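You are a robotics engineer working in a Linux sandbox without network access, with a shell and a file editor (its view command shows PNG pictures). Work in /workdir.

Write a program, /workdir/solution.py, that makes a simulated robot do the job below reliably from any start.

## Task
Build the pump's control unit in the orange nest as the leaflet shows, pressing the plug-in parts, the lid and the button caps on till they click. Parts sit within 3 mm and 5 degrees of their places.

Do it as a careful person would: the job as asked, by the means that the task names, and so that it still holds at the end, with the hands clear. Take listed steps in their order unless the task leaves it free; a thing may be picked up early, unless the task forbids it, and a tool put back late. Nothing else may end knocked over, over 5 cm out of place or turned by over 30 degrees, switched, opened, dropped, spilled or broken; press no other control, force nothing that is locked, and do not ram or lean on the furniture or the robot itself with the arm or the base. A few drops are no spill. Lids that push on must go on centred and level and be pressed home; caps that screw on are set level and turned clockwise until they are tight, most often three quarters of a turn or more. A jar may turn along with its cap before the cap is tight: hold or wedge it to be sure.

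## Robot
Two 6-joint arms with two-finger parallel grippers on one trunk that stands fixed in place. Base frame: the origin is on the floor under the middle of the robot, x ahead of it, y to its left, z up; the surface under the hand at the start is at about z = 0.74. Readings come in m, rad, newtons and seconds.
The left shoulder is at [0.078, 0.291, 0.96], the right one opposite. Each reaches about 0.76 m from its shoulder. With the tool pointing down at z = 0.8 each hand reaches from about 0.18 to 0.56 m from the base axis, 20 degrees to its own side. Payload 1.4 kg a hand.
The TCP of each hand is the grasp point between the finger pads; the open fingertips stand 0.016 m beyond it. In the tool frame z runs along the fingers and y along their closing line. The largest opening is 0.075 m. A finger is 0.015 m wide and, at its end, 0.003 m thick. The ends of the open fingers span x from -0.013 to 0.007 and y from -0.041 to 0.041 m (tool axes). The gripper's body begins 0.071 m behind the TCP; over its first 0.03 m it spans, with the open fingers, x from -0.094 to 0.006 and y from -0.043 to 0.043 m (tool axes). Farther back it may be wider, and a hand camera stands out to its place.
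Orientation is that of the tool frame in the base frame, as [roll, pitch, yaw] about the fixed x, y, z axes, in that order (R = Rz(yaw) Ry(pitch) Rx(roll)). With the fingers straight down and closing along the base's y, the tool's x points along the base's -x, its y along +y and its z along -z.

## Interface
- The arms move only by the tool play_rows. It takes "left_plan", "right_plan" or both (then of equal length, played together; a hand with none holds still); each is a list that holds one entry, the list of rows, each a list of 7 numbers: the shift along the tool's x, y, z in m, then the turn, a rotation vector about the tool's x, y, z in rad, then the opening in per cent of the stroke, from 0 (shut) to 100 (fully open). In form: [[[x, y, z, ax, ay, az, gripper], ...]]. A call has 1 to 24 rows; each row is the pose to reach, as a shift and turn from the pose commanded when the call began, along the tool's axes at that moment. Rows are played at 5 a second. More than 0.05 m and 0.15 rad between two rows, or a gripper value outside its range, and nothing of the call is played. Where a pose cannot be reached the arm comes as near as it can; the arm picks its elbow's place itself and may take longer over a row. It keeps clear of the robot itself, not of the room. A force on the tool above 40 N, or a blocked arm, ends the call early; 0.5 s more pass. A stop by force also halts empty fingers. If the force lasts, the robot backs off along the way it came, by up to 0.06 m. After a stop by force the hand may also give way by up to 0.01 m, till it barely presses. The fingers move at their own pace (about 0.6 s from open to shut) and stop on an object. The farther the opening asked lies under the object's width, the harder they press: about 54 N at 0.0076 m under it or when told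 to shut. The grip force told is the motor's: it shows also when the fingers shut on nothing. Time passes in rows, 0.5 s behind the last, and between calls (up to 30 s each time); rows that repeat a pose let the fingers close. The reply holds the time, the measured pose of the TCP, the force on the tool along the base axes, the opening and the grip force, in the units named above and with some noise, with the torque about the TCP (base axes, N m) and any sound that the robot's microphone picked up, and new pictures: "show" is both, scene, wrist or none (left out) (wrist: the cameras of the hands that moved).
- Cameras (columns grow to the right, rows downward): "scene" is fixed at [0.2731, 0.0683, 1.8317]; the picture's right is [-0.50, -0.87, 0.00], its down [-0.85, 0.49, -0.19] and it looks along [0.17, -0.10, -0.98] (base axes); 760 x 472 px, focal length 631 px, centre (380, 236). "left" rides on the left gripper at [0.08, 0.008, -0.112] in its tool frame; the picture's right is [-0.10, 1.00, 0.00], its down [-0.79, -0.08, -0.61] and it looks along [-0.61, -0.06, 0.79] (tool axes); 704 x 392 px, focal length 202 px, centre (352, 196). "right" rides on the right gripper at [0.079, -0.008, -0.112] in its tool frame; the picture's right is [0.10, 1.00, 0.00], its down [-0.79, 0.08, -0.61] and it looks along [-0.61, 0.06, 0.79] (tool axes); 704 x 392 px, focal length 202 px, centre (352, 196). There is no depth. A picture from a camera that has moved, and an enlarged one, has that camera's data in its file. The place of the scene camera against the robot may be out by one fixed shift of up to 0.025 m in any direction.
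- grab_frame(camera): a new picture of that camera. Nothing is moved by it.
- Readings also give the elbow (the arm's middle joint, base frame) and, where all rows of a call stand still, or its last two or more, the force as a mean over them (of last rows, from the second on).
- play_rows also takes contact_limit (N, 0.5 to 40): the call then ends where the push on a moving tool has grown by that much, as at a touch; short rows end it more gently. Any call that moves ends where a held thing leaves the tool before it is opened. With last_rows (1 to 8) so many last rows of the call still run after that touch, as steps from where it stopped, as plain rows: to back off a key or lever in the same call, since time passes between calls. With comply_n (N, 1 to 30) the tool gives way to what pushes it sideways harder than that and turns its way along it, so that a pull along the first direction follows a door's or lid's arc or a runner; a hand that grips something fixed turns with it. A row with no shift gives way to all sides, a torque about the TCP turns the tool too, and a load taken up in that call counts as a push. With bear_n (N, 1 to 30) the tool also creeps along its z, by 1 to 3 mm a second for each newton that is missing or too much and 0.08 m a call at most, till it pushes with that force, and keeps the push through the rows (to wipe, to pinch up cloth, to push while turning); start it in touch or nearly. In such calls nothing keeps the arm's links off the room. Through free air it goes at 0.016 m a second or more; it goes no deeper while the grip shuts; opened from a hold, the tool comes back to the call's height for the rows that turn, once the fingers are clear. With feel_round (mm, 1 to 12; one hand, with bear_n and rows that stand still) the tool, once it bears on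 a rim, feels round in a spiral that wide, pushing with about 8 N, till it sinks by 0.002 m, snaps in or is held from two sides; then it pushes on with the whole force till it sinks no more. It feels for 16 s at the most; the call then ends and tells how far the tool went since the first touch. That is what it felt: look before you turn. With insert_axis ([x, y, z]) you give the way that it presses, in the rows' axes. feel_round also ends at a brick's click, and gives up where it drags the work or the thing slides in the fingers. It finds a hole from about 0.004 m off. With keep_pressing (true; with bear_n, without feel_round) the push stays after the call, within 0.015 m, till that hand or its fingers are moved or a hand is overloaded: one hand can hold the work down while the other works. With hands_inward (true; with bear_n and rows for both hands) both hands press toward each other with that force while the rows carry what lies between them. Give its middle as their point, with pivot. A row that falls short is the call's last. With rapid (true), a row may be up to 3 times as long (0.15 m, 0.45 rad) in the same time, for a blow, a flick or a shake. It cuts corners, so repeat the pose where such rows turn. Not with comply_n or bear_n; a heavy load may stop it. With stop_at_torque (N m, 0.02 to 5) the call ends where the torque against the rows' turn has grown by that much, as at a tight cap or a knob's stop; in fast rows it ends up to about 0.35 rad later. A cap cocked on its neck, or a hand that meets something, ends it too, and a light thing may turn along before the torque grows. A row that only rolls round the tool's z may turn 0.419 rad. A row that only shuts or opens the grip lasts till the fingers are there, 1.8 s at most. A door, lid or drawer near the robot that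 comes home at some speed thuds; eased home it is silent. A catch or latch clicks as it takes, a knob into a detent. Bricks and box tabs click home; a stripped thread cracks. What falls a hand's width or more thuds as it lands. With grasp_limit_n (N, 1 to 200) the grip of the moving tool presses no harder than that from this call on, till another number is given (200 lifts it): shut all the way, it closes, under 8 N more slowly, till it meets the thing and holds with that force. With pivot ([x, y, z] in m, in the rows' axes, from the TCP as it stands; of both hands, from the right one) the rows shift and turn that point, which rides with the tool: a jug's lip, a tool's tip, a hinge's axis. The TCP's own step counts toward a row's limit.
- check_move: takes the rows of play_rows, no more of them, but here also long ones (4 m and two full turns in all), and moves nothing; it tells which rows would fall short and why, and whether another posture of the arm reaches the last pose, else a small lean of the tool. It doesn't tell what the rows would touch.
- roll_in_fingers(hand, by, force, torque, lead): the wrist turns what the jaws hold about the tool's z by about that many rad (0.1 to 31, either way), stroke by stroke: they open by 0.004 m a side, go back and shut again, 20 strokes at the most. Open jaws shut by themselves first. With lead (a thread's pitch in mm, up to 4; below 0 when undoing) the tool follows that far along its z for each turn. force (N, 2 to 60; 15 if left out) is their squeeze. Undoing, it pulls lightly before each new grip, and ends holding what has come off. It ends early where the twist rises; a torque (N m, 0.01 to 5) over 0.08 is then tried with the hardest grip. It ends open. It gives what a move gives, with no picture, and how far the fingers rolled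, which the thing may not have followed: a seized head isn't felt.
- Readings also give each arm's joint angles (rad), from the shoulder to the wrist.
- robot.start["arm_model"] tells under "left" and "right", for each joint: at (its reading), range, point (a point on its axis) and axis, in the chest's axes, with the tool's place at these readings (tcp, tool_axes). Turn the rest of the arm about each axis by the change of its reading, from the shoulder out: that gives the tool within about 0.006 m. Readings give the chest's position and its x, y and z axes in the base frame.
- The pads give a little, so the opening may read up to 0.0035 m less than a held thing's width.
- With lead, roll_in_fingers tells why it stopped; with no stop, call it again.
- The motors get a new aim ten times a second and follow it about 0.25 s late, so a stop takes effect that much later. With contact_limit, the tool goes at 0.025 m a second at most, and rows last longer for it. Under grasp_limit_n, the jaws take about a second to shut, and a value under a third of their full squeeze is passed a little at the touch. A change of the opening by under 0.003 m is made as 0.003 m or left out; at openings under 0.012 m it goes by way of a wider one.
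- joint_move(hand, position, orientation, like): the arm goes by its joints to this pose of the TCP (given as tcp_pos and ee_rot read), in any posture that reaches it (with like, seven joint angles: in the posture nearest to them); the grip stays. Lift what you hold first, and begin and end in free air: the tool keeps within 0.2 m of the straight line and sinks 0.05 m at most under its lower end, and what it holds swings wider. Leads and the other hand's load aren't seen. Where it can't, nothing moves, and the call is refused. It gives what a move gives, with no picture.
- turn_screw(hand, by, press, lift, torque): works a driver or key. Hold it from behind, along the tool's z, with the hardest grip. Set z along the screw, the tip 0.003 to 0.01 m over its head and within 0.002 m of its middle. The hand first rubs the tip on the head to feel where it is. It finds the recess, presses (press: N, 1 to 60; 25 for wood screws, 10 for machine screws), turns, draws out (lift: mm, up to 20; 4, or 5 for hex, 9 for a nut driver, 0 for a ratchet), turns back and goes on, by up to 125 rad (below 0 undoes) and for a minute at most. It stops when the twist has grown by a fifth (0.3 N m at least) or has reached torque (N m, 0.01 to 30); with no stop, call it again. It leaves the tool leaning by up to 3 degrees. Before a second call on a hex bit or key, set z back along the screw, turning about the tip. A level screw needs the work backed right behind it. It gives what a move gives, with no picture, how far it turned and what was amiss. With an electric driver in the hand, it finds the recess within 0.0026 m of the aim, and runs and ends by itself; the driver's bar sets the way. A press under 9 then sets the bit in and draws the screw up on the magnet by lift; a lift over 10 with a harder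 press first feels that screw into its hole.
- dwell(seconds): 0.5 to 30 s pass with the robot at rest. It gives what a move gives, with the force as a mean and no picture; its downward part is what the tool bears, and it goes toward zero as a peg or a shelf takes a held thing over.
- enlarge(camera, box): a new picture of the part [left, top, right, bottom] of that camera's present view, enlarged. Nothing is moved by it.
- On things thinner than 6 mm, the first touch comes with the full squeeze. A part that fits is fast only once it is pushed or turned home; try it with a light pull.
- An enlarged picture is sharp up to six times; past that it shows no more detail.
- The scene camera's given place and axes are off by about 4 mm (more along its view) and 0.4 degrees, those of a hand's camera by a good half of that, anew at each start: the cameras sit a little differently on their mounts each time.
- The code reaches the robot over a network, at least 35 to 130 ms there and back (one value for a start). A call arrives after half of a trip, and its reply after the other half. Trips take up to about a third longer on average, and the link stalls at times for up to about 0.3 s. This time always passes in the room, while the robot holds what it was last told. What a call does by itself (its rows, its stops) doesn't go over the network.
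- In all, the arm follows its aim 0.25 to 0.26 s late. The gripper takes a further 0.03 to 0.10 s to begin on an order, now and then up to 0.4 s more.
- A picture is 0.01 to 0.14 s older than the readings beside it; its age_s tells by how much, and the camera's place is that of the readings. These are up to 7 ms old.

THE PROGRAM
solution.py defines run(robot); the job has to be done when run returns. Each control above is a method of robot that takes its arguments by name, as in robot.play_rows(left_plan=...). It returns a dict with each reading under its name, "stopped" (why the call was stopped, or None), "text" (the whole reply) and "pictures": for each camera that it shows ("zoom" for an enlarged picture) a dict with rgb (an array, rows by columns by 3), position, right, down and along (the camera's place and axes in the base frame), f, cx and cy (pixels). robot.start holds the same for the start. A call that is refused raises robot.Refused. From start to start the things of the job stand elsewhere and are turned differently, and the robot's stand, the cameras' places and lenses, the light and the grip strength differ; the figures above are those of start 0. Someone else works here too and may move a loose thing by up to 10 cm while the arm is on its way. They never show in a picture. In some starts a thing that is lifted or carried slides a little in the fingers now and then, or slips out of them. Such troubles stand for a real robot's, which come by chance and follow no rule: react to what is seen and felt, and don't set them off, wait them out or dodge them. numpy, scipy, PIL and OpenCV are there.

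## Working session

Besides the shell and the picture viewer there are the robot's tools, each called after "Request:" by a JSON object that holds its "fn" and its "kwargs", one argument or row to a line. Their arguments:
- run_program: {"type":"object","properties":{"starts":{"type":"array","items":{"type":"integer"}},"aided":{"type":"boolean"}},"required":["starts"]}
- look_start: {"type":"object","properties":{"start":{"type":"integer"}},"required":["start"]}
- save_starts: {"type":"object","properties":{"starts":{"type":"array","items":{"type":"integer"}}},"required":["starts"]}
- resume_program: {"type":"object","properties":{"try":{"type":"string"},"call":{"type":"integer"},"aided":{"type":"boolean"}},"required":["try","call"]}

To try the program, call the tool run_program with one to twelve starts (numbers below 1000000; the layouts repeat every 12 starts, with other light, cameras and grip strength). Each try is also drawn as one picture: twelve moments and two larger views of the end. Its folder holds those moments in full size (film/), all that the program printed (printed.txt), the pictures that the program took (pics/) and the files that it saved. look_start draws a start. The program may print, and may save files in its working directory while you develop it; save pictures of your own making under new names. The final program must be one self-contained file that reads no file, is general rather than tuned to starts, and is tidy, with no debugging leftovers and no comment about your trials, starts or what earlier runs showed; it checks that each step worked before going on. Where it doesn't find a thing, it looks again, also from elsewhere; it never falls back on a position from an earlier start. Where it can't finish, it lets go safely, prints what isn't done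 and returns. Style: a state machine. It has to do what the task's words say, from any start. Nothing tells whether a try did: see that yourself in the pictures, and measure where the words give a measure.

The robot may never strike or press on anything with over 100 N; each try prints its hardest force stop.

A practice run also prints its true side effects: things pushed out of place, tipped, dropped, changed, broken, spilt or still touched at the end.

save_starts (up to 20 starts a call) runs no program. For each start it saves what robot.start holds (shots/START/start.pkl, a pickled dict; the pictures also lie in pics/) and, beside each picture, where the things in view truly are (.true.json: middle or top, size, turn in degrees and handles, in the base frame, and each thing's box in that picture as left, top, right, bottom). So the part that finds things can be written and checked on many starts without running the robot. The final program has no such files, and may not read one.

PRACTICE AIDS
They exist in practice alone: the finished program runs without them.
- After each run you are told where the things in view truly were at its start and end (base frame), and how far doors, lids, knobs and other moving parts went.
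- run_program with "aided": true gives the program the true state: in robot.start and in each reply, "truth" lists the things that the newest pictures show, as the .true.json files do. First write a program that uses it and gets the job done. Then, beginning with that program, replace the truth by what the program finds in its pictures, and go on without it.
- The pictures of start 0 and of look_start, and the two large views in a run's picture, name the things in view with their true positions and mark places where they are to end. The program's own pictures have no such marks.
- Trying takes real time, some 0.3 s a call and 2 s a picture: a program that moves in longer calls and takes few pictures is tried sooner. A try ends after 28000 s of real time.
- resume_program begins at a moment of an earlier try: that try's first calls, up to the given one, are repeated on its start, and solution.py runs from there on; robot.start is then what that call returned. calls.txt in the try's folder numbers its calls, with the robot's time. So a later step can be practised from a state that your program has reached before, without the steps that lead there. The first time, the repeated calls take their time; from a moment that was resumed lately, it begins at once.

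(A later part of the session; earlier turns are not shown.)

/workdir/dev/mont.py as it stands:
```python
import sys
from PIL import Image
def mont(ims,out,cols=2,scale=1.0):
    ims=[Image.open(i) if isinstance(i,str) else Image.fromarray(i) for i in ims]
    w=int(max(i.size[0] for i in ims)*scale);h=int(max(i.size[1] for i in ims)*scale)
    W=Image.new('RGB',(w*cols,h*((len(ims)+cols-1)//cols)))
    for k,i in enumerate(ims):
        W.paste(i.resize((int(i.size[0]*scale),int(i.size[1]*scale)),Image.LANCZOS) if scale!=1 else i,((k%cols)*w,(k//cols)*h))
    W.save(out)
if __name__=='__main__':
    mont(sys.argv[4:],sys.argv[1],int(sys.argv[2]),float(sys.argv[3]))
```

```bash
cd /workdir && cat dev/seg.py dev/tr.sh; cat dev/c28.py; cat dev/held.py
```

```text
# seg.py RUN part [maxlines]: compact trace from the part's last carry on
import sys,re,glob
for d in [x for p in sys.argv[2:] for x in sorted(glob.glob(f'/workdir/runs/{p}*'))]:
    name=sys.argv[1];on=False;out=[];cur=''
    for l in open(d+'/trace.txt'):
        m=re.match(r'\[(\d+) .*\] (\w+) (.*)',l)
        if m:
            mine=name in m[3];cur=m[2]
            if mine and cur=='align': on=True
            if on and (not mine or cur in('lost','survey')): out.append(cur);break
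            if on and cur not in('choose',): out.append(f'{m[1]} {cur}')
            continue
        if not on:
            if '-> SEAT' in l: plan=re.sub(r' +',' ',l.split('w=')[0].strip()[0]+l.split('w=')[1][:2]+' '+l.split('tilt')[2].strip())
            continue
        v=[float(x) for x in re.findall(r'-?\d+\.\d*',l)]
        w=l.split()[0]
        if w=='off': last=f'off({v[0]:.1f},{v[1]:.1f} t{v[3]:.1f},{v[4]:.1f} y{v[5]:.1f})'
        if w=='lowered': out.append(last);out.append(f'low({v[0]:.1f},{v[1]:.1f},{v[2]:.1f})')
        if w in('seen','borne'): out.append(f'{w}({v[0]:.1f},{v[1]:.1f},{v[2]:.1f} t{v[3]:.0f},{v[4]:.0f})')
        if w=='pressed' and 'True' in l: out.append('SNAP'+l.split()[1])
        if ': check' in l: out.append(f'({v[0]:.1f},{v[1]:.1f},{v[2]:.1f} s{v[6]:.2f})')
        if 'stopped' in l and w=='>': out.append('STOP:'+l.split('):')[1][:22])
    if out: print(d[-2:],plan,' '.join(out)[:int(__import__('os').environ.get('W',420))])
#!/bin/bash
# tr.sh RUN from to [exclude-pattern]
awk -v a=${2:-0} -v b=${3:-99999} '/^\[/{c=substr($1,2)+0} c>=a&&c<=b' /workdir/runs/$1/trace.txt | grep -v "${4:-^      fit\|^      >}" | grep -v 'choose' | sed -E 's/^\[([0-9]+) [0-9]+s [0-9]+r\] ([a-z_]+).*/\n\1 \2/; s/ +/ /g; s/\[ /[/g; s/ \]/]/g; s/([0-9]\.[0-9])[0-9]/\1/g; s/ False//; s/; the commanded pose is now the measured one//' | tr '\n' '|' | sed -E 's/\|\|/\n/g; s/\| /; /g' | awk '{ if (length($0)<22) printf "%s, ", $0; else print }' | cut -c1-${W:-330}
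from held import *
D=pickle.load(open(f'/workdir/v/held_{sys.argv[1]}.pkl','rb'))
for e in D:
    if e['s']==int(sys.argv[2]) and e['name'].startswith(sys.argv[3]): print(e['c'],'picked',err(e,e['picked']).round(1),'prior',err(e,e['T0']).round(1),'fit',err(e,e['T']).round(1),round(e['share'],2))
# dataset of held-part pictures with truth -> v/held_RUN.pkl ; report errors along / across the sight
from lib import *
import re,multiprocessing as mp
NESTS={0:(.52,.1),3:(.52,.1),4:(.52,.1),7:(.52,.1),10:(.52,.1),1:(.52,.05),2:(.52,0),5:(.57,.15),6:(.52,-.05),8:(.57,.05),9:(.52,.15),11:(.52,.15)}
TN={'case':'black case','heat sink':'heat sink','board':'circuit board','capacitor':'capacitor','relay':'relay','fuse carrier':'fuse carrier','display':'number display','lid':'blue lid','red cap':'red button cap','yellow cap':'yellow button cap','first white cap':'white button cap','second white cap':'white button cap'}
MID={'case':(0,0,9.65),'heat sink':(0,0,16),'board':(0,0,14),'capacitor':(0,0,15),'relay':(0,0,12),'fuse carrier':(0,0,9.6),'display':(0,0,17),'lid':(0,9,23)}
KIND={s[0]:s[1] for s in LEAFLET}
def gather(d):
    s=int(d.split('start')[1]);N=pose(rot('z',-90*DEG),(*NESTS[s%12],0.7484))
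    log={l[0]:l[3] for l in pickle.load(open(d+'/log.pkl','rb'))[0]}
    marks=[(int(m[1]),m[2],m[3].strip()) for m in (re.match(r'\[(\d+) .*\] (\w+) (.*)',l) for l in open(d+'/trace.txt')) if m]
    out=[]
    for f in sorted(glob.glob(d+'/fit_*_align.pkl')):
        c=int(os.path.basename(f)[4:8]);name=[m for m in marks if m[0]<c][-1][2]
        c0=[m[0] for m in marks if m[0]<c and m[1]=='carry'][-1]
        pic,fs=load(f);st=[x for x in fs if x[7]=='see_station' and (len(x[0])>1 or name=='case')];h=[x for x in fs if x[7]=='see_held']
        if not st or not h: continue
        S=max(st,key=lambda x:x[6][1])[6][0];T0=h[0][1]
        ts=[apply(S@inv(N),np.array(t['centre'])) for t in log[c].get('truth',[]) if t['name']==TN[name]]
        if not ts: continue
        t=min(ts,key=lambda t:np.linalg.norm(t-T0[:3,3]))
        job=load(f'{d}/state_{c0:04d}.pkl')[0]
        out.append(dict(s=s,c=c,c0=c0,name=name,pic=pic,T0=T0,T=h[0][6][0],share=h[0][6][1],others=h[0][2],axes=h[0][5],true=t,picked=h[0][2][0][1]@job.in_hand if job.in_hand is not None else T0))
    return out
def err(e,T):
    m=apply(T,np.array(MID.get(e['name'],(0,0,6)))*MM);sight=unit(m-e['pic'].eye);d=(m-e['true'])/MM
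    side=unit(np.cross(sight,UP));return np.array([d@sight,d@np.cross(side,sight),d@side])
def group(n): return 'white cap' if 'white' in n else n
def report(D,Ts):
    for n in dict.fromkeys(group(s[0]) for s in LEAFLET):
        E=np.array([[*err(e,T)] for e,T in zip(D,Ts) if group(e['name'])==n])
        if len(E): print(f'{n:13s} n={len(E):3d} median {np.median(E,0)} sd {E.std(0)} depth range {np.percentile(E[:,0],[2,10,90,98])}')
if __name__=='__main__':
    with mp.Pool(2) as p: D=sum(p.map(gather,sorted(glob.glob(f'/workdir/runs/{sys.argv[1]}_*'))),[])
    pickle.dump(D,open(f'/workdir/v/held_{sys.argv[1]}.pkl','wb'))
    print('fitted');report(D,[e['T'] for e in D]);print('as picked');report(D,[e['picked'] for e in D])
```

```bash
cd /workdir && W=600 dev/tr.sh 028_start78 528 680; echo ------; W=600 dev/tr.sh 028_start81 480 640
```

```text
|530 carry, 533 align, 534 carry, 537 align; off [-5.4 4.5 0.2] [2.4 -0.6 -0.1] gap 27.4; off [0.4 -0.8 0.] [-0.2 0.0 -0.5] gap 4.2; off [2.1 -0.0 -0.] [-0.1 -1.1 0.0] gap 5.3
553 carry, 556 align; off [-0.7 10.9 0.5] [4.2 1.2 0.0] gap 42.4; off [0.0 -0.9 0.] [-0.0 -0.2 -0.2] gap 4.3; off [0.6 -0.6 0.0] [-0.0 -0.0 0.] gap 5.6; off [0.2 -0.5 0.] [0.1 0.2 -0.2] gap 4.6
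573 insert; lowered [-3.1 3.9 -3.4] [1.0 0.5 -0.2]; pressed 7; pressed 13; pressed 19; borne [-9.7 14.8 -21.0] [3.3 2.6 -0.1]; seen [-7.3 11.5 -14.3] [3.0 1.5 -0.3]
580 align; off [-6.1 6.8 0.0] [2.3 1.0 -0.5] gap -12.1; off [0.9 -0.4 0.0] [-0.0 -0.2 0.1] gap 8.1; off [0.9 -0.1 0.0] [-0.1 -0.5 0.0] gap 8.1; off [-0.6 -0.6 0.0] [-0.2 1.1 -0.2] gap 4.7
596 insert; lowered [-1.4 1.6 0.5] [0.1 1.3 -0.2]; pressed 7; pressed 13; pressed 19; borne [-10.4 8.2 -16.7] [1.8 2.9 -0.5]; seen [-6.2 6.4 -9.9] [1.2 2.0 -0.2]
603 align; off [-4.7 5.9 0.0] [1.0 2.0 -0.2] gap -11.0; off [-0.4 -1.2 0.0] [0.0 0.1 -0.2] gap 7.0; off [0.4 -0.5 0.] [0.0 0.3 -0.1] gap 5.3
614 insert; lowered [-2.6 2.3 -2.7] [0.9 0.6 -0.1]; pressed 7; pressed 13; pressed 19; borne [-9.3 7.1 -17.2] [2.1 2.1 -0.3]; seen [-4.7 4.9 -10.] [1.7 1.0 -0.2]
621 align; off [-4.4 3.2 0.0] [1.5 0.9 -0.3] gap -7.8; off [1.9 -0.3 -0.] [-0.7 -0.0 0.0] gap 3.2; off [0.7 -1.5 0.0] [-0.6 -0.1 -0.0] gap 5.8; off [1.1 -0.2 -0.] [-0.2 -1.7 -0.3] gap 3.2; off [0.4 -0.5 0.0] [0.1 -0.2 0.0] gap 5.9
641 insert; lowered [-2.4 1.8 -2.3] [1.1 0.0 -0.0]; pressed 7; pressed 13; pressed 19; borne [-6.7 9.4 -17.2] [3.1 1.3 -0.0]; seen [-5.3 6.3 -9.7] [2.9 2.1 -0.1]
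648 align; off [-2.7 2.2 0.0] [2.5 2.0 -0.3] gap -9.2; off [0.3 -0.9 0.0] [-0.1 -0.1 -0.6] gap 5.0; off [0.1 -0.0 -0.] [-0.1 -0.1 0.0] gap 4.2
666 insert; lowered [-1.9 6.2 -5.7] [0.9 0.2 0.2]; pressed 7; pressed 13; pressed 19; borne [-7.0 10.9 -17.9] [2.3 1.7 0.1]; seen [-5.6 7.2 -10.2] [1.9 0.7 0.0]
673 align, 673 put_aside, 675 set_down|, 
------
|480 plan; left w=22 [335 2 774] tilt -5 q [-42 52 78 54 -2 40] -> SEAT [548 148 793] tilt -5 q [-12 61 56 62 -4 98]
480 pick, 491 carry, 494 align; off [0.7 -15.6 0.7] [-5.7 -1.9 0.3] gap 47.8; off [-0.7 0.8 0.] [-0.0 0.0 0.0] gap 4.6; off [0.8 0.1 -0.] [-0.0 -0.1 -0.2] gap 4.7; off [-0.5 0.8 0.0] [-0.0 0.0 0.1] gap 5.6; off [-0.5 0.2 0.0] [0.0 0.0 -0.2] gap 5.1
515 insert; lowered [0.8 -0.7 7.0] [-0.0 0.0 -0.3]; pressed 7; pressed 13; pressed 19; borne [-1.7 -2.1 3.9] [-0.5 0.8 -0.2]; seen [-0.6 -0.3 7.8] [0.0 0.6 -0.0]
522 align; off [-0.9 -3.6 0.0] [-1.8 0.5 -0.2] gap 6.1; off [0.7 -0.4 0.0] [0.3 0.0 -0.1] gap 6.2; off [0.4 0.4 0.] [0.4 0.0 0.1] gap 5.5
530 insert; lowered [1.6 -0.3 7.1] [0.3 0.0 -0.]; pressed 7; pressed 13; pressed 19; borne [-0.5 -2.2 4.1] [0.2 0.7 0.]; seen [0.2 -0.2 7.7] [0.8 0.3 0.0]
537 align; off [-0.2 -2.4 0.0] [-0.4 0.8 0.1] gap 8.6; off [1.4 -1.4 0.] [-0.5 -0.2 -0.2] gap 6.2; off [-0.7 0.3 0.] [0.2 0.2 -0.0] gap 4.1
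551 insert; lowered [-2.0 -0.1 7.0] [0.4 0.0 0.0]; pressed 7; pressed 13; pressed 19; borne [-2.0 -2.4 4.0] [0.0 0.7 -0.1]; seen [-0.9 -0.3 8.0] [0.5 0.5 -0.0]
558 align; off [-0.8 -4.7 0.0] [-1.1 0.6 0.0] gap 6.6; off [-0.1 -0.4 0.0] [-0.1 -0.0 -0.1] gap 5.0
565 insert; lowered [-0.9 -0.0 6.8] [-0.0 -0.1 -0.1]; pressed 7; pressed 13; pressed 19; borne [-1.2 -2.4 3.7] [-0.4 0.6 -0.2]; seen [-1.0 -0.2 7.8] [0.3 0.6 -0.0]
572 align; off [-2.9 -3.7 0.0] [-1.3 0.9 -0.0] gap 4.4; off [0.6 -0.4 0.] [-0.0 0.1 -0.0] gap 6.6; off [0.2 0.6 0.] [0.0 0.1 0.1] gap 5.9
584 insert; lowered [2.5 -0.2 3.4] [-0.1 -0.3 0.1]; pressed 7; pressed 13; pressed 19; borne [0.1 -1.6 -0.5] [-0.6 0.0 0.3]; seen [2.6 -0.3 3.7] [-0.4 -0.3 0.1]
591 align; off [2.7 -4.1 -0.0] [-1.4 -0.1 0.1] gap 6.3; off [-0.8 0.1 0.0] [-0.1 -0.1 0.1] gap 5.9; off [-0.1 -0.3 0.] [-0.2 -0.2 0.0] gap 4.8
601 insert; lowered [-1.6 2.2 9.0] [0.1 -0.4 0.2]; pressed 7; pressed 13; pressed 19; borne [-1.0 -0.4 6.1] [-0.4 -0.0 -0.0]; seen [-0.1 1.9 9.7] [-0.0 -1.0 0.0]
608 align; off [-0.9 -1.4 0.0] [-1.2 -0.6 0.0] gap 5.9; off [-0.4 -0.5 0.0] [-0.8 -0.1 0.1] gap 6.1
614 insert; lowered [1.0 -1.3 7.9] [-0.6 -0.2 -0.]; pressed 7; pressed 13; pressed 19; borne [-0.4 -3.2 4.7] [-1.0 0.5 0.0]; seen [-0.7 -0.3 7.7] [0.0 0.4 0.1]
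621 align, 621 put_aside, 623 set_down, 630 look, 632 plan; left w=22 [490 498 775] tilt -0 q [28 65 51 64 1 36] -> SEAT [548 149 794] tilt -0 q [-13 62 53 65 1 100]
632 pick, 640 carry|, 
```

```bash
cd /workdir/dev && python3 held.py 028 | head -14; python3 c28.py 028 78 displ | head -30; echo; python3 c28.py 028 81 displ | head -30
```

```text
fitted
case          n= 29 median [-0.69  0.4  -0.09] sd [1.6  0.58 0.43] depth range [-1.66 -1.33  0.08  5.21]
heat sink     n= 31 median [ 0.29 -0.11 -0.14] sd [0.46 0.32 0.35] depth range [-0.84 -0.24  0.76  1.05]
board         n= 29 median [-0.76  0.4  -0.03] sd [2.14 2.37 0.35] depth range [-7.07 -6.19 -0.18  0.24]
capacitor     n= 31 median [ 0.95 -0.28 -0.14] sd [0.42 0.41 0.35] depth range [0.18 0.39 1.5  1.7 ]
relay         n= 39 median [ 0.65 -0.25 -0.33] sd [0.59 0.5  0.48] depth range [-0.88 -0.12  1.1   1.56]
fuse carrier  n= 40 median [ 0.2  -0.11 -0.15] sd [1.46 0.45 0.57] depth range [-3.39 -2.26  1.71  2.3 ]
display       n= 79 median [ 0.9  -0.97  0.41] sd [10.65  1.16  0.56] depth range [-2.69 -2.33 23.07 31.72]
lid           n= 28 median [-0.87  0.01  0.14] sd [1.63 2.04 0.71] depth range [-5.16 -1.91 -0.07  0.49]
red cap       n= 30 median [0.49 0.19 0.08] sd [1.22 0.37 0.52] depth range [-0.46 -0.41  2.17  4.27]
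yellow cap    n= 32 median [ 0.52 -0.03 -0.14] sd [1.3  0.55 0.37] depth range [-0.85 -0.26  1.99  4.43]
white cap     n= 70 median [-0.11  0.02  0.  ] sd [1.07 0.43 0.79] depth range [-0.93 -0.76  0.54  3.91]
as picked
case          n= 29 median [-2.33  1.03 -0.22] sd [1.38 0.99 0.9 ] depth range [-4.87 -3.73 -0.96  0.69]
534 picked [ 1.5 -0.1  0. ] prior [0.7 0.1 0.1] fit [0.9 0.1 0. ] 0.32
538 picked [12.8 -1.7  0.7] prior [32.2 -3.6  0.2] fit [32.2 -3.7  0.4] 0.52
546 picked [12.2 -1.4  1. ] prior [31.6 -3.4  0.8] fit [31.7 -3.4  0.7] 0.39
549 picked [12.6 -1.5  1.4] prior [32.1 -3.5  1.1] fit [31.4 -3.7  1. ] 0.38
553 picked [12.6 -1.5  0.9] prior [31.3 -3.7  0.6] fit [31.8 -4.   0.6] 0.31
557 picked [19.9 -1.9  0.8] prior [23.4 -2.3  0.9] fit [23.3 -2.3  1. ] 0.4
563 picked [19.8 -2.7  0.3] prior [23.3 -3.1  0.5] fit [23.3 -3.1  0.5] 0.38
565 picked [19.6 -2.4  0.4] prior [23.  -2.8  0.5] fit [23.1 -2.8  0.5] 0.41
573 picked [19.7 -2.2  0.5] prior [23.2 -2.5  0.7] fit [23.1 -2.6  0.8] 0.36
581 picked [19.8 -1.8  0.8] prior [23.2 -2.2  1.2] fit [23.1 -2.2  1.1] 0.29
590 picked [19.8 -2.7  0.1] prior [23.1 -3.2  0.2] fit [20.5 -3.  -0.1] 0.4
592 picked [19.1 -2.2  0.2] prior [19.8 -2.5  0.1] fit [18.5 -2.4  0.2] 0.4
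596 picked [19.6 -2.6  0.7] prior [18.9 -2.8  0.7] fit [18.9 -2.5  0.7] 0.38
604 picked [20.2 -1.9  1.1] prior [19.1 -1.8  1.2] fit [18.9 -1.8  1.2] 0.28
610 picked [20.2 -2.1  1.1] prior [18.9 -2.   1.2] fit [18.8 -2.   1.2] 0.5
614 picked [19.3 -2.6  0.1] prior [17.9 -2.6  0.3] fit [18.2 -2.5  0.2] 0.43
622 picked [19.7 -2.3  1.1] prior [18.2 -2.2  1.2] fit [18.5 -2.2  1.1] 0.28
627 picked [20.1 -2.5  0.4] prior [18.9 -2.4  0.4] fit [19.4 -2.4  0.4] 0.42
631 picked [19.3 -2.3  0.5] prior [18.6 -2.2  0.6] fit [18.9 -2.3  0.5] 0.51
637 picked [20.  -2.6  0.2] prior [19.5 -2.7  0.2] fit [20.3 -3.3  0.2] 0.39
641 picked [19.7 -2.   1.1] prior [20.  -2.6  1.1] fit [18.7 -2.6  1. ] 0.42
649 picked [20.  -2.2  1.3] prior [18.7 -2.1  1.5] fit [19.  -2.1  1.4] 0.27
655 picked [20.1 -2.6  0.3] prior [19.1 -2.6  0.3] fit [19.6 -2.6  0.3] 0.38
666 picked [20.  -2.3  0.5] prior [19.5 -2.3  0.5] fit [19.5 -2.3  0.5] 0.38
699 picked [0.1 0.4 1. ] prior [0.3 0.  0.7] fit [0.3 0.  0.7] 0.53
710 picked [-0.  -0.5  0.2] prior [ 0.1 -0.9 -0.1] fit [ 0.2 -0.9 -0.1] 0.55
721 picked [-0.1 -0.9  0.9] prior [ 0.2 -1.2  0.6] fit [ 0.1 -1.2  0.6] 0.58
730 picked [-0.5 -0.4  0.8] prior [-0.4 -0.8  0.6] fit [-0.1 -0.8  0.5] 0.54
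735 picked [-0.1 -0.3  0.2] prior [ 0.3 -0.6 -0.1] fit [-0.  -0.7 -0.1] 0.57

495 picked [3.7 0.3 0.6] prior [-1.1 -0.5  1. ] fit [-1.6 -0.6  0.8] 0.4
503 picked [ 3.5  0.4 -0.6] prior [-1.8 -0.5 -0.3] fit [-1.4 -0.5 -0.1] 0.41
508 picked [ 3.4  0.1 -0.2] prior [-1.5 -0.8  0.3] fit [-1.8 -0.8  0.3] 0.41
512 picked [ 3.7  0.2 -0.2] prior [-1.5 -0.7  0.2] fit [-1.6 -0.7  0.2] 0.41
515 picked [ 2.9 -0.4 -0. ] prior [-2.3 -1.2  0.5] fit [-2.5 -1.2  0.5] 0.42
523 picked [2.9 0.  0.6] prior [-2.2 -0.8  0.9] fit [-2.3 -0.9  1.1] 0.33
528 picked [ 2.6 -0.5  0.2] prior [-2.6 -1.3  0.7] fit [-2.7 -1.4  0.8] 0.42
530 picked [ 3.2 -0.6 -0.2] prior [-2.1 -1.5  0.3] fit [-1.9 -1.5  0.3] 0.42
538 picked [ 3.3 -0.   0.3] prior [-1.8 -0.9  0.8] fit [-1.7 -0.8  0.9] 0.41
547 picked [ 2.9  0.1 -0.2] prior [-2.  -0.7  0.4] fit [-2.3 -0.8  0.2] 0.42
551 picked [ 2.4 -0.7 -0.4] prior [-2.8 -1.6  0. ] fit [-2.7 -1.5  0.1] 0.39
559 picked [ 3.  -0.8  0.1] prior [-2.2 -1.6  0.5] fit [-2.2 -1.6  0.5] 0.37
565 picked [ 2.6 -0.9 -0.3] prior [-2.5 -1.8  0.1] fit [-2.7 -1.8  0.1] 0.39
573 picked [ 3.2 -0.5  0.4] prior [-1.9 -1.4  0.8] fit [-1.8 -1.3  0.9] 0.39
582 picked [ 3.1 -0.9  0.2] prior [-2.  -1.7  0.7] fit [-2.1 -1.8  0.7] 0.41
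584 picked [ 2.9 -0.3 -0.1] prior [-2.3 -1.2  0.4] fit [-2.2 -1.2  0.4] 0.41
592 picked [ 3.2 -0.7  0.1] prior [-1.8 -1.5  0.5] fit [-2.  -1.6  0.6] 0.43
597 picked [ 2.6 -0.7 -0. ] prior [-2.6 -1.6  0.5] fit [-2.6 -1.5  0.5] 0.39
601 picked [ 2.8 -0.4  0.2] prior [-2.5 -1.2  0.7] fit [-2.4 -1.2  0.6] 0.4
609 picked [ 2.8 -0.5 -0.1] prior [-2.5 -1.4  0.3] fit [-2.5 -1.4  0.4] 0.38
614 picked [ 2.9 -0.2  0.1] prior [-2.5 -1.1  0.7] fit [-2.6 -1.1  0.4] 0.4
644 picked [ 0.9 -2.1  1.1] prior [ 1.1 -1.4  1.7] fit [ 1.1 -1.5  1.7] 0.47
652 picked [ 1.2 -1.4  0.6] prior [ 1.4 -0.7  1.2] fit [ 0.9 -0.7  1.2] 0.46
```

```bash
cd /workdir/dev && ls ../runs/028_start78 | grep -E "fit_05[2-5]"; grep -A14 "^\[520\|^\[52[0-9].*pick" ../runs/028_start78/trace.txt | head -30; python3 lib.py 028_start78 533r 534 537 538
```

```text
fit_0524_pick.pkl
fit_0533_carry.pkl
fit_0534_align.pkl
fit_0537_carry.pkl
fit_0538_align.pkl
fit_0546_align.pkl
fit_0549_align.pkl
fit_0553_align.pkl
fit_0556_carry.pkl
fit_0557_align.pkl
[521 1047s 1414r] pick display
      fit 524 find_again/black=0.80
[530 1064s 1434r] carry display
      fit 533 see_held/black=0.38
[533 1070s 1446r] align display
      fit 534 see_station/green=0.56 see_held/black=0.47
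[534 1070s 1449r] carry display
      fit 537 see_held/black=0.55
[537 1075s 1458r] align display
   off [-5.43  4.5   0.21] [ 2.49 -0.69 -0.17] gap 27.4
      fit 538 see_station/green=0.51 see_held/black=0.52
   off [ 0.47 -0.83  0.  ] [-0.22  0.02 -0.52] gap 4.2
      fit 546 see_station/green=0.52 see_held/black=0.43
   off [ 2.19 -0.07 -0.  ] [-0.12 -1.17  0.03] gap 5.3
      fit 549 see_station/green=0.53 see_held/black=0.42
```

View /workdir/v/o.png

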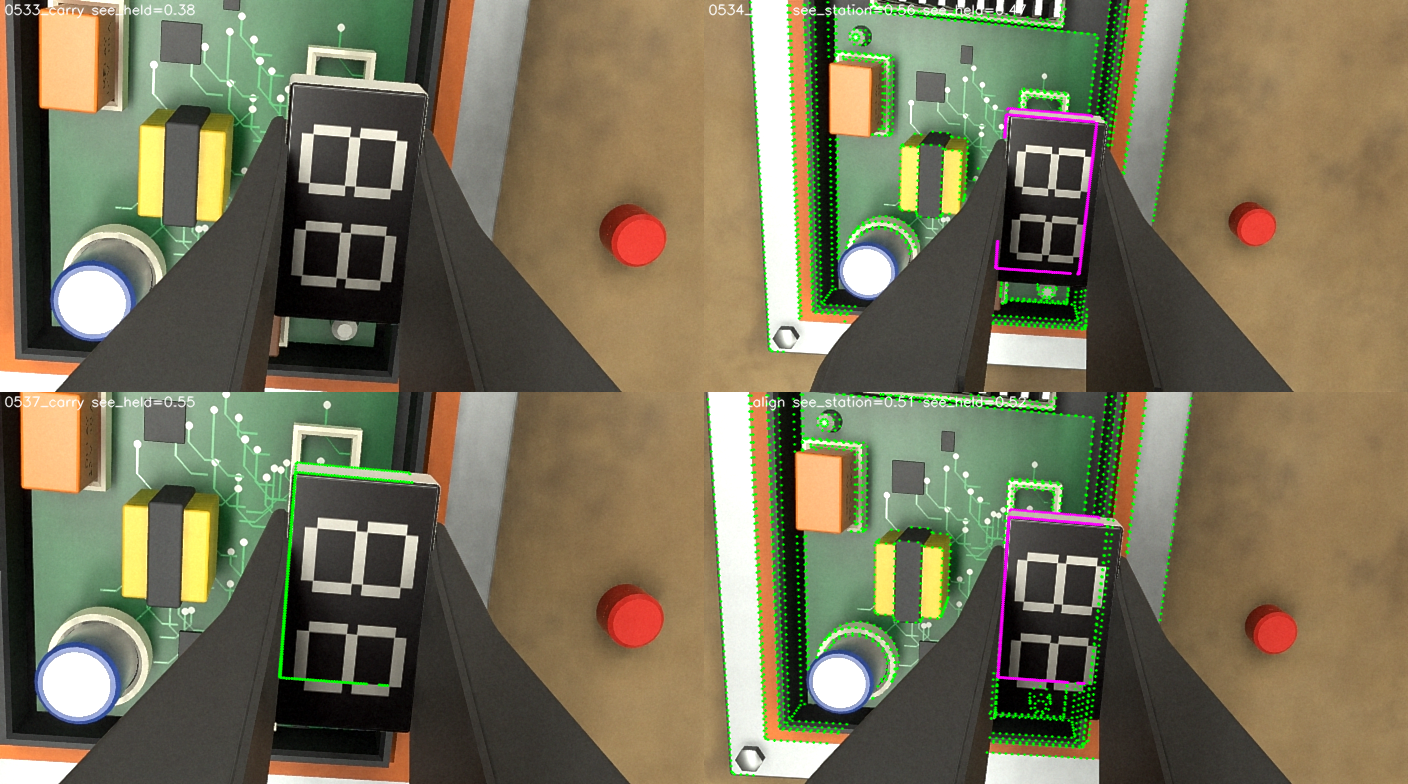

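```bash
cd /workdir/dev && python3 lib.py 028_start81 491 494 503 515; sed -n 60,142p ../src/3_parts.py
```

```text
def button_cap(colour):
    return Kind(colour, pin(colour, (0, 0), 7.96, (0, 11.95), (1.2, 1.2)), ROUND, ON_SIDE_OR_TOP,
                [(1, (0, 0, 6), (5, 16, 12)), (2, (0, 0, 6), (12, 12, 12))], (2.5, 4),
                [((0, 0, 0), (0, 4.5, 0), (4.5, 0, 0))], 8, crown=12)


def case_solids():
    solids = [Block('black', (-68, 68), (-52, 52), (0, 3.4)),
              *frame('black', (0, 0), (65, 49), (3.4, 19.3), 3, (1.2, 1.3)),
              *frame('white', (-52, 0), (7.3, 30.3), (3.4, 12.5), 2.2, (1.0, 1.15)),
              *pin('white', (54, 36), 3.55, (8.2, 17.5), (1.5, 1.7)),
              *pin('white', (-33, -36), 2.55, (8.2, 17.5), (1.5, 1.7))]
    return solids + [Drum('black', at, 6.4, (3.4, 8.2)) for at in ((54, 36), (54, -36), (-33, 36), (-33, -36), (10.5, 0))]


def board_solids():
    solids = [Block('green', (-51.5, 51.5), (-45, 45), (0, 1.8)),
              Block('yellow', (-11.6, 10.6), (-18.1, 2.1), (1.8, 25.7), bevel=1),
              Block('black', (-12.9, 11.9), (-12, -4), (1.8, 27), bevel=0.6),
              *frame('white', (33.5, -27), (10.25,), (1.8, 8.7), 2.75, (0.8, 0.2))]
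    for at, inner in (((-24.5, -34), (11.2, 6.7)), ((35.5, 12), (12.2, 6.2)), ((-12.5, 28), (16.2, 6.2))):
        solids += frame('white', at, inner, (1.8, 8.85), 2.2, (0.8, 0.2))
    return solids


def lid_solids():
    solids = [Block('blue', (-68, 68), (-52, 52), (6, 35)),
              Block('blue', (-64.6, 64.6), (-48.6, 48.6), (0, 6)),
              *frame('blue', (-2, 28), (21.9, 12.95), (35, 45.9), 2.1),
              Block('hidden', (-23.9, 19.9), (15.05, 40.95), (35, 44)),
              Block('black', (-61.8, 61.8), (-46.8, 2.8), (35, 35.2)),
              Block('hidden', (26, 50), (52, 71), (9, 33))]
    return solids + [piece for x in (-45, -15, 15, 45) for piece in pin('white', (x, -20), 3.55, (35, 43), (0.9, 1.3))]


def sink_solids():
    fins = [Block('mirror', (-7, 7), (y - 0.95, y + 0.95), (0, 32)) for y in np.linspace(-29.05, 29.05, 11)]
    return [Block('mirror', (-2, 2), (-30, 30), (0, 32))] + fins


NEST = Kind('orange', [Block('metal', (-97, 97), (-77, 77), (-8.4, 0), bevel=0.5),
                       *frame('orange', (0, 0), (68.6, 52.6), (0, 9.9), 8, (2, 2.1))], 2)
CASE = Kind('black', case_solids(), levels=(11.5, 13), entry=10, play=2.6,
            holds=[(0, (66.5, 0, 12), (3, 30, 14.6)), (0, (-66.5, 0, 12), (3, 30, 14.6)),
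                   (1, (8, 50.5, 12), (30, 3, 14.6)), (1, (8, -50.5, 12), (30, 3, 14.6))])
FIN_PITCH = 5.81 * MM
SINK = Kind('mirror', sink_solids(), 2, (('y', 90),), levels=(19, 23), entry=9.1,
            holds=[(0, (0, 0, 16), (14, 30, 32), 1.5), (1, (0, 0, 16), (14, 60, 32))])
BOARD = Kind('green', board_solids(), levels=(11.5, 15), entry=9.3, play=1.9, detour=1,
             holds=[(0, (-0.5, -8, 14), (24.8, 8, 25)), (1, (-0.5, -8, 14), (22, 20.2, 23))])
CAPACITOR = Kind('navy', [Drum('navy', (0, 0), 9.2, (0, 0.9), flare=0.8), *pin('navy', (0, 0), 10, (0.9, 29.9), (1, 1)),
                          Drum('mirror', (0, 0), 7.9, (29.9, 30))], ROUND, ON_SIDE_OR_TOP,
                 [(1, (0, 0, 15), (5, 20, 28)), (2, (0, 0, 15), (14, 14, 30))], (12, 20),
                 [((0, 0, 30), (4.5, 0, 0), (0, 4.5, 0))], 7, crown=30)
RELAY = plug('orange', (22, 13, 24), [((0, -6.5, 16.5), (8, 0, 0), (0, 0, 4)), ((0, 6.5, 16.5), (0, 0, 4), (8, 0, 0))])
FUSE = plug('brown', (24, 12, 19), [((0, 0, 19), (9, 0, 0), (0, 2.5, 0))],
            [Block('mirror', (-10, 10), (-2.2, 2.2), (19, 20.6), flare=(0, 0, -1.1, -1.1))])
DISPLAY = Kind('black', [Block('black', (-16, 16), (-5.9, 5.9), (0, 23), bevel=0.5),
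                         Block('white', (-19.9, 19.9), (-10.9, 10.9), (23, 33.7)),
                         Block('black', (-19.9, 19.9), (-10.9, 10.9), (33.7, 33.85))],
               2, (('x', 77.5), ('y', 80), ('x', 180)), levels=(16, 22), entry=7, crown=34,
               holds=[(0, (0, 0, 28.4), (40, 22, 10.8)), (1, (0, 0, 28.4), (24, 22, 10.8))])
LID = Kind('blue', lid_solids(), levels=(35.5, 37), entry=6, play=1.6, detour=-2.5, crown=35,
           holds=[(0, (-2, 25, 40.5), (48, 24, 11)), (1, (0, 28, 40.5), (30, 30, 11))])
RED_CAP, YELLOW_CAP, WHITE_CAP = map(button_cap, ('red', 'yellow', 'white'))

# The leaflet's steps: name, kind, what it goes on, and where. x runs to the robot's right, y away from it.
LEAFLET = (
    ('case', CASE, 'nest', (0, 0, 0)),
    ('heat sink', SINK, 'case', (-52, 0, 3.4)),
    ('board', BOARD, 'case', (10.5, 0, 8.2)),
    ('capacitor', CAPACITOR, 'board', (33.5, -27, 1.8)),
    ('relay', RELAY, 'board', (-24.5, -34, 1.8)),
    ('fuse carrier', FUSE, 'board', (35.5, 12, 1.8)),
    ('display', DISPLAY, 'board', (-12.5, 28, 1.8)),
    ('lid', LID, 'case', (0, 0, 14)),
    ('red cap', RED_CAP, 'lid', (-45, -20, 35.2)),
    ('yellow cap', YELLOW_CAP, 'lid', (-15, -20, 35.2)),
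    ('first white cap', WHITE_CAP, 'lid', (15, -20, 35.2)),
    ('second white cap', WHITE_CAP, 'lid', (45, -20, 35.2)),
)Traceback (most recent call last):
  File "/workdir/dev/lib.py", line 39, in <module>
    else: ims.append(overlay(fitfile(r,a.rstrip('r')),a.endswith('r')))
                             ~~~~~~~^^^^^^^^^^^^^^^^^
  File "/workdir/dev/lib.py", line 15, in fitfile
    def fitfile(r,c): return glob.glob(f'{rundir(r)}/fit_{int(c):04d}_*.pkl')[0]
                             ~~~~~~~~~~~~~~~~~~~~~~~~~~~~~~~~~~~~~~~~~~~~~~~~^^^
IndexError: list index out of range
```

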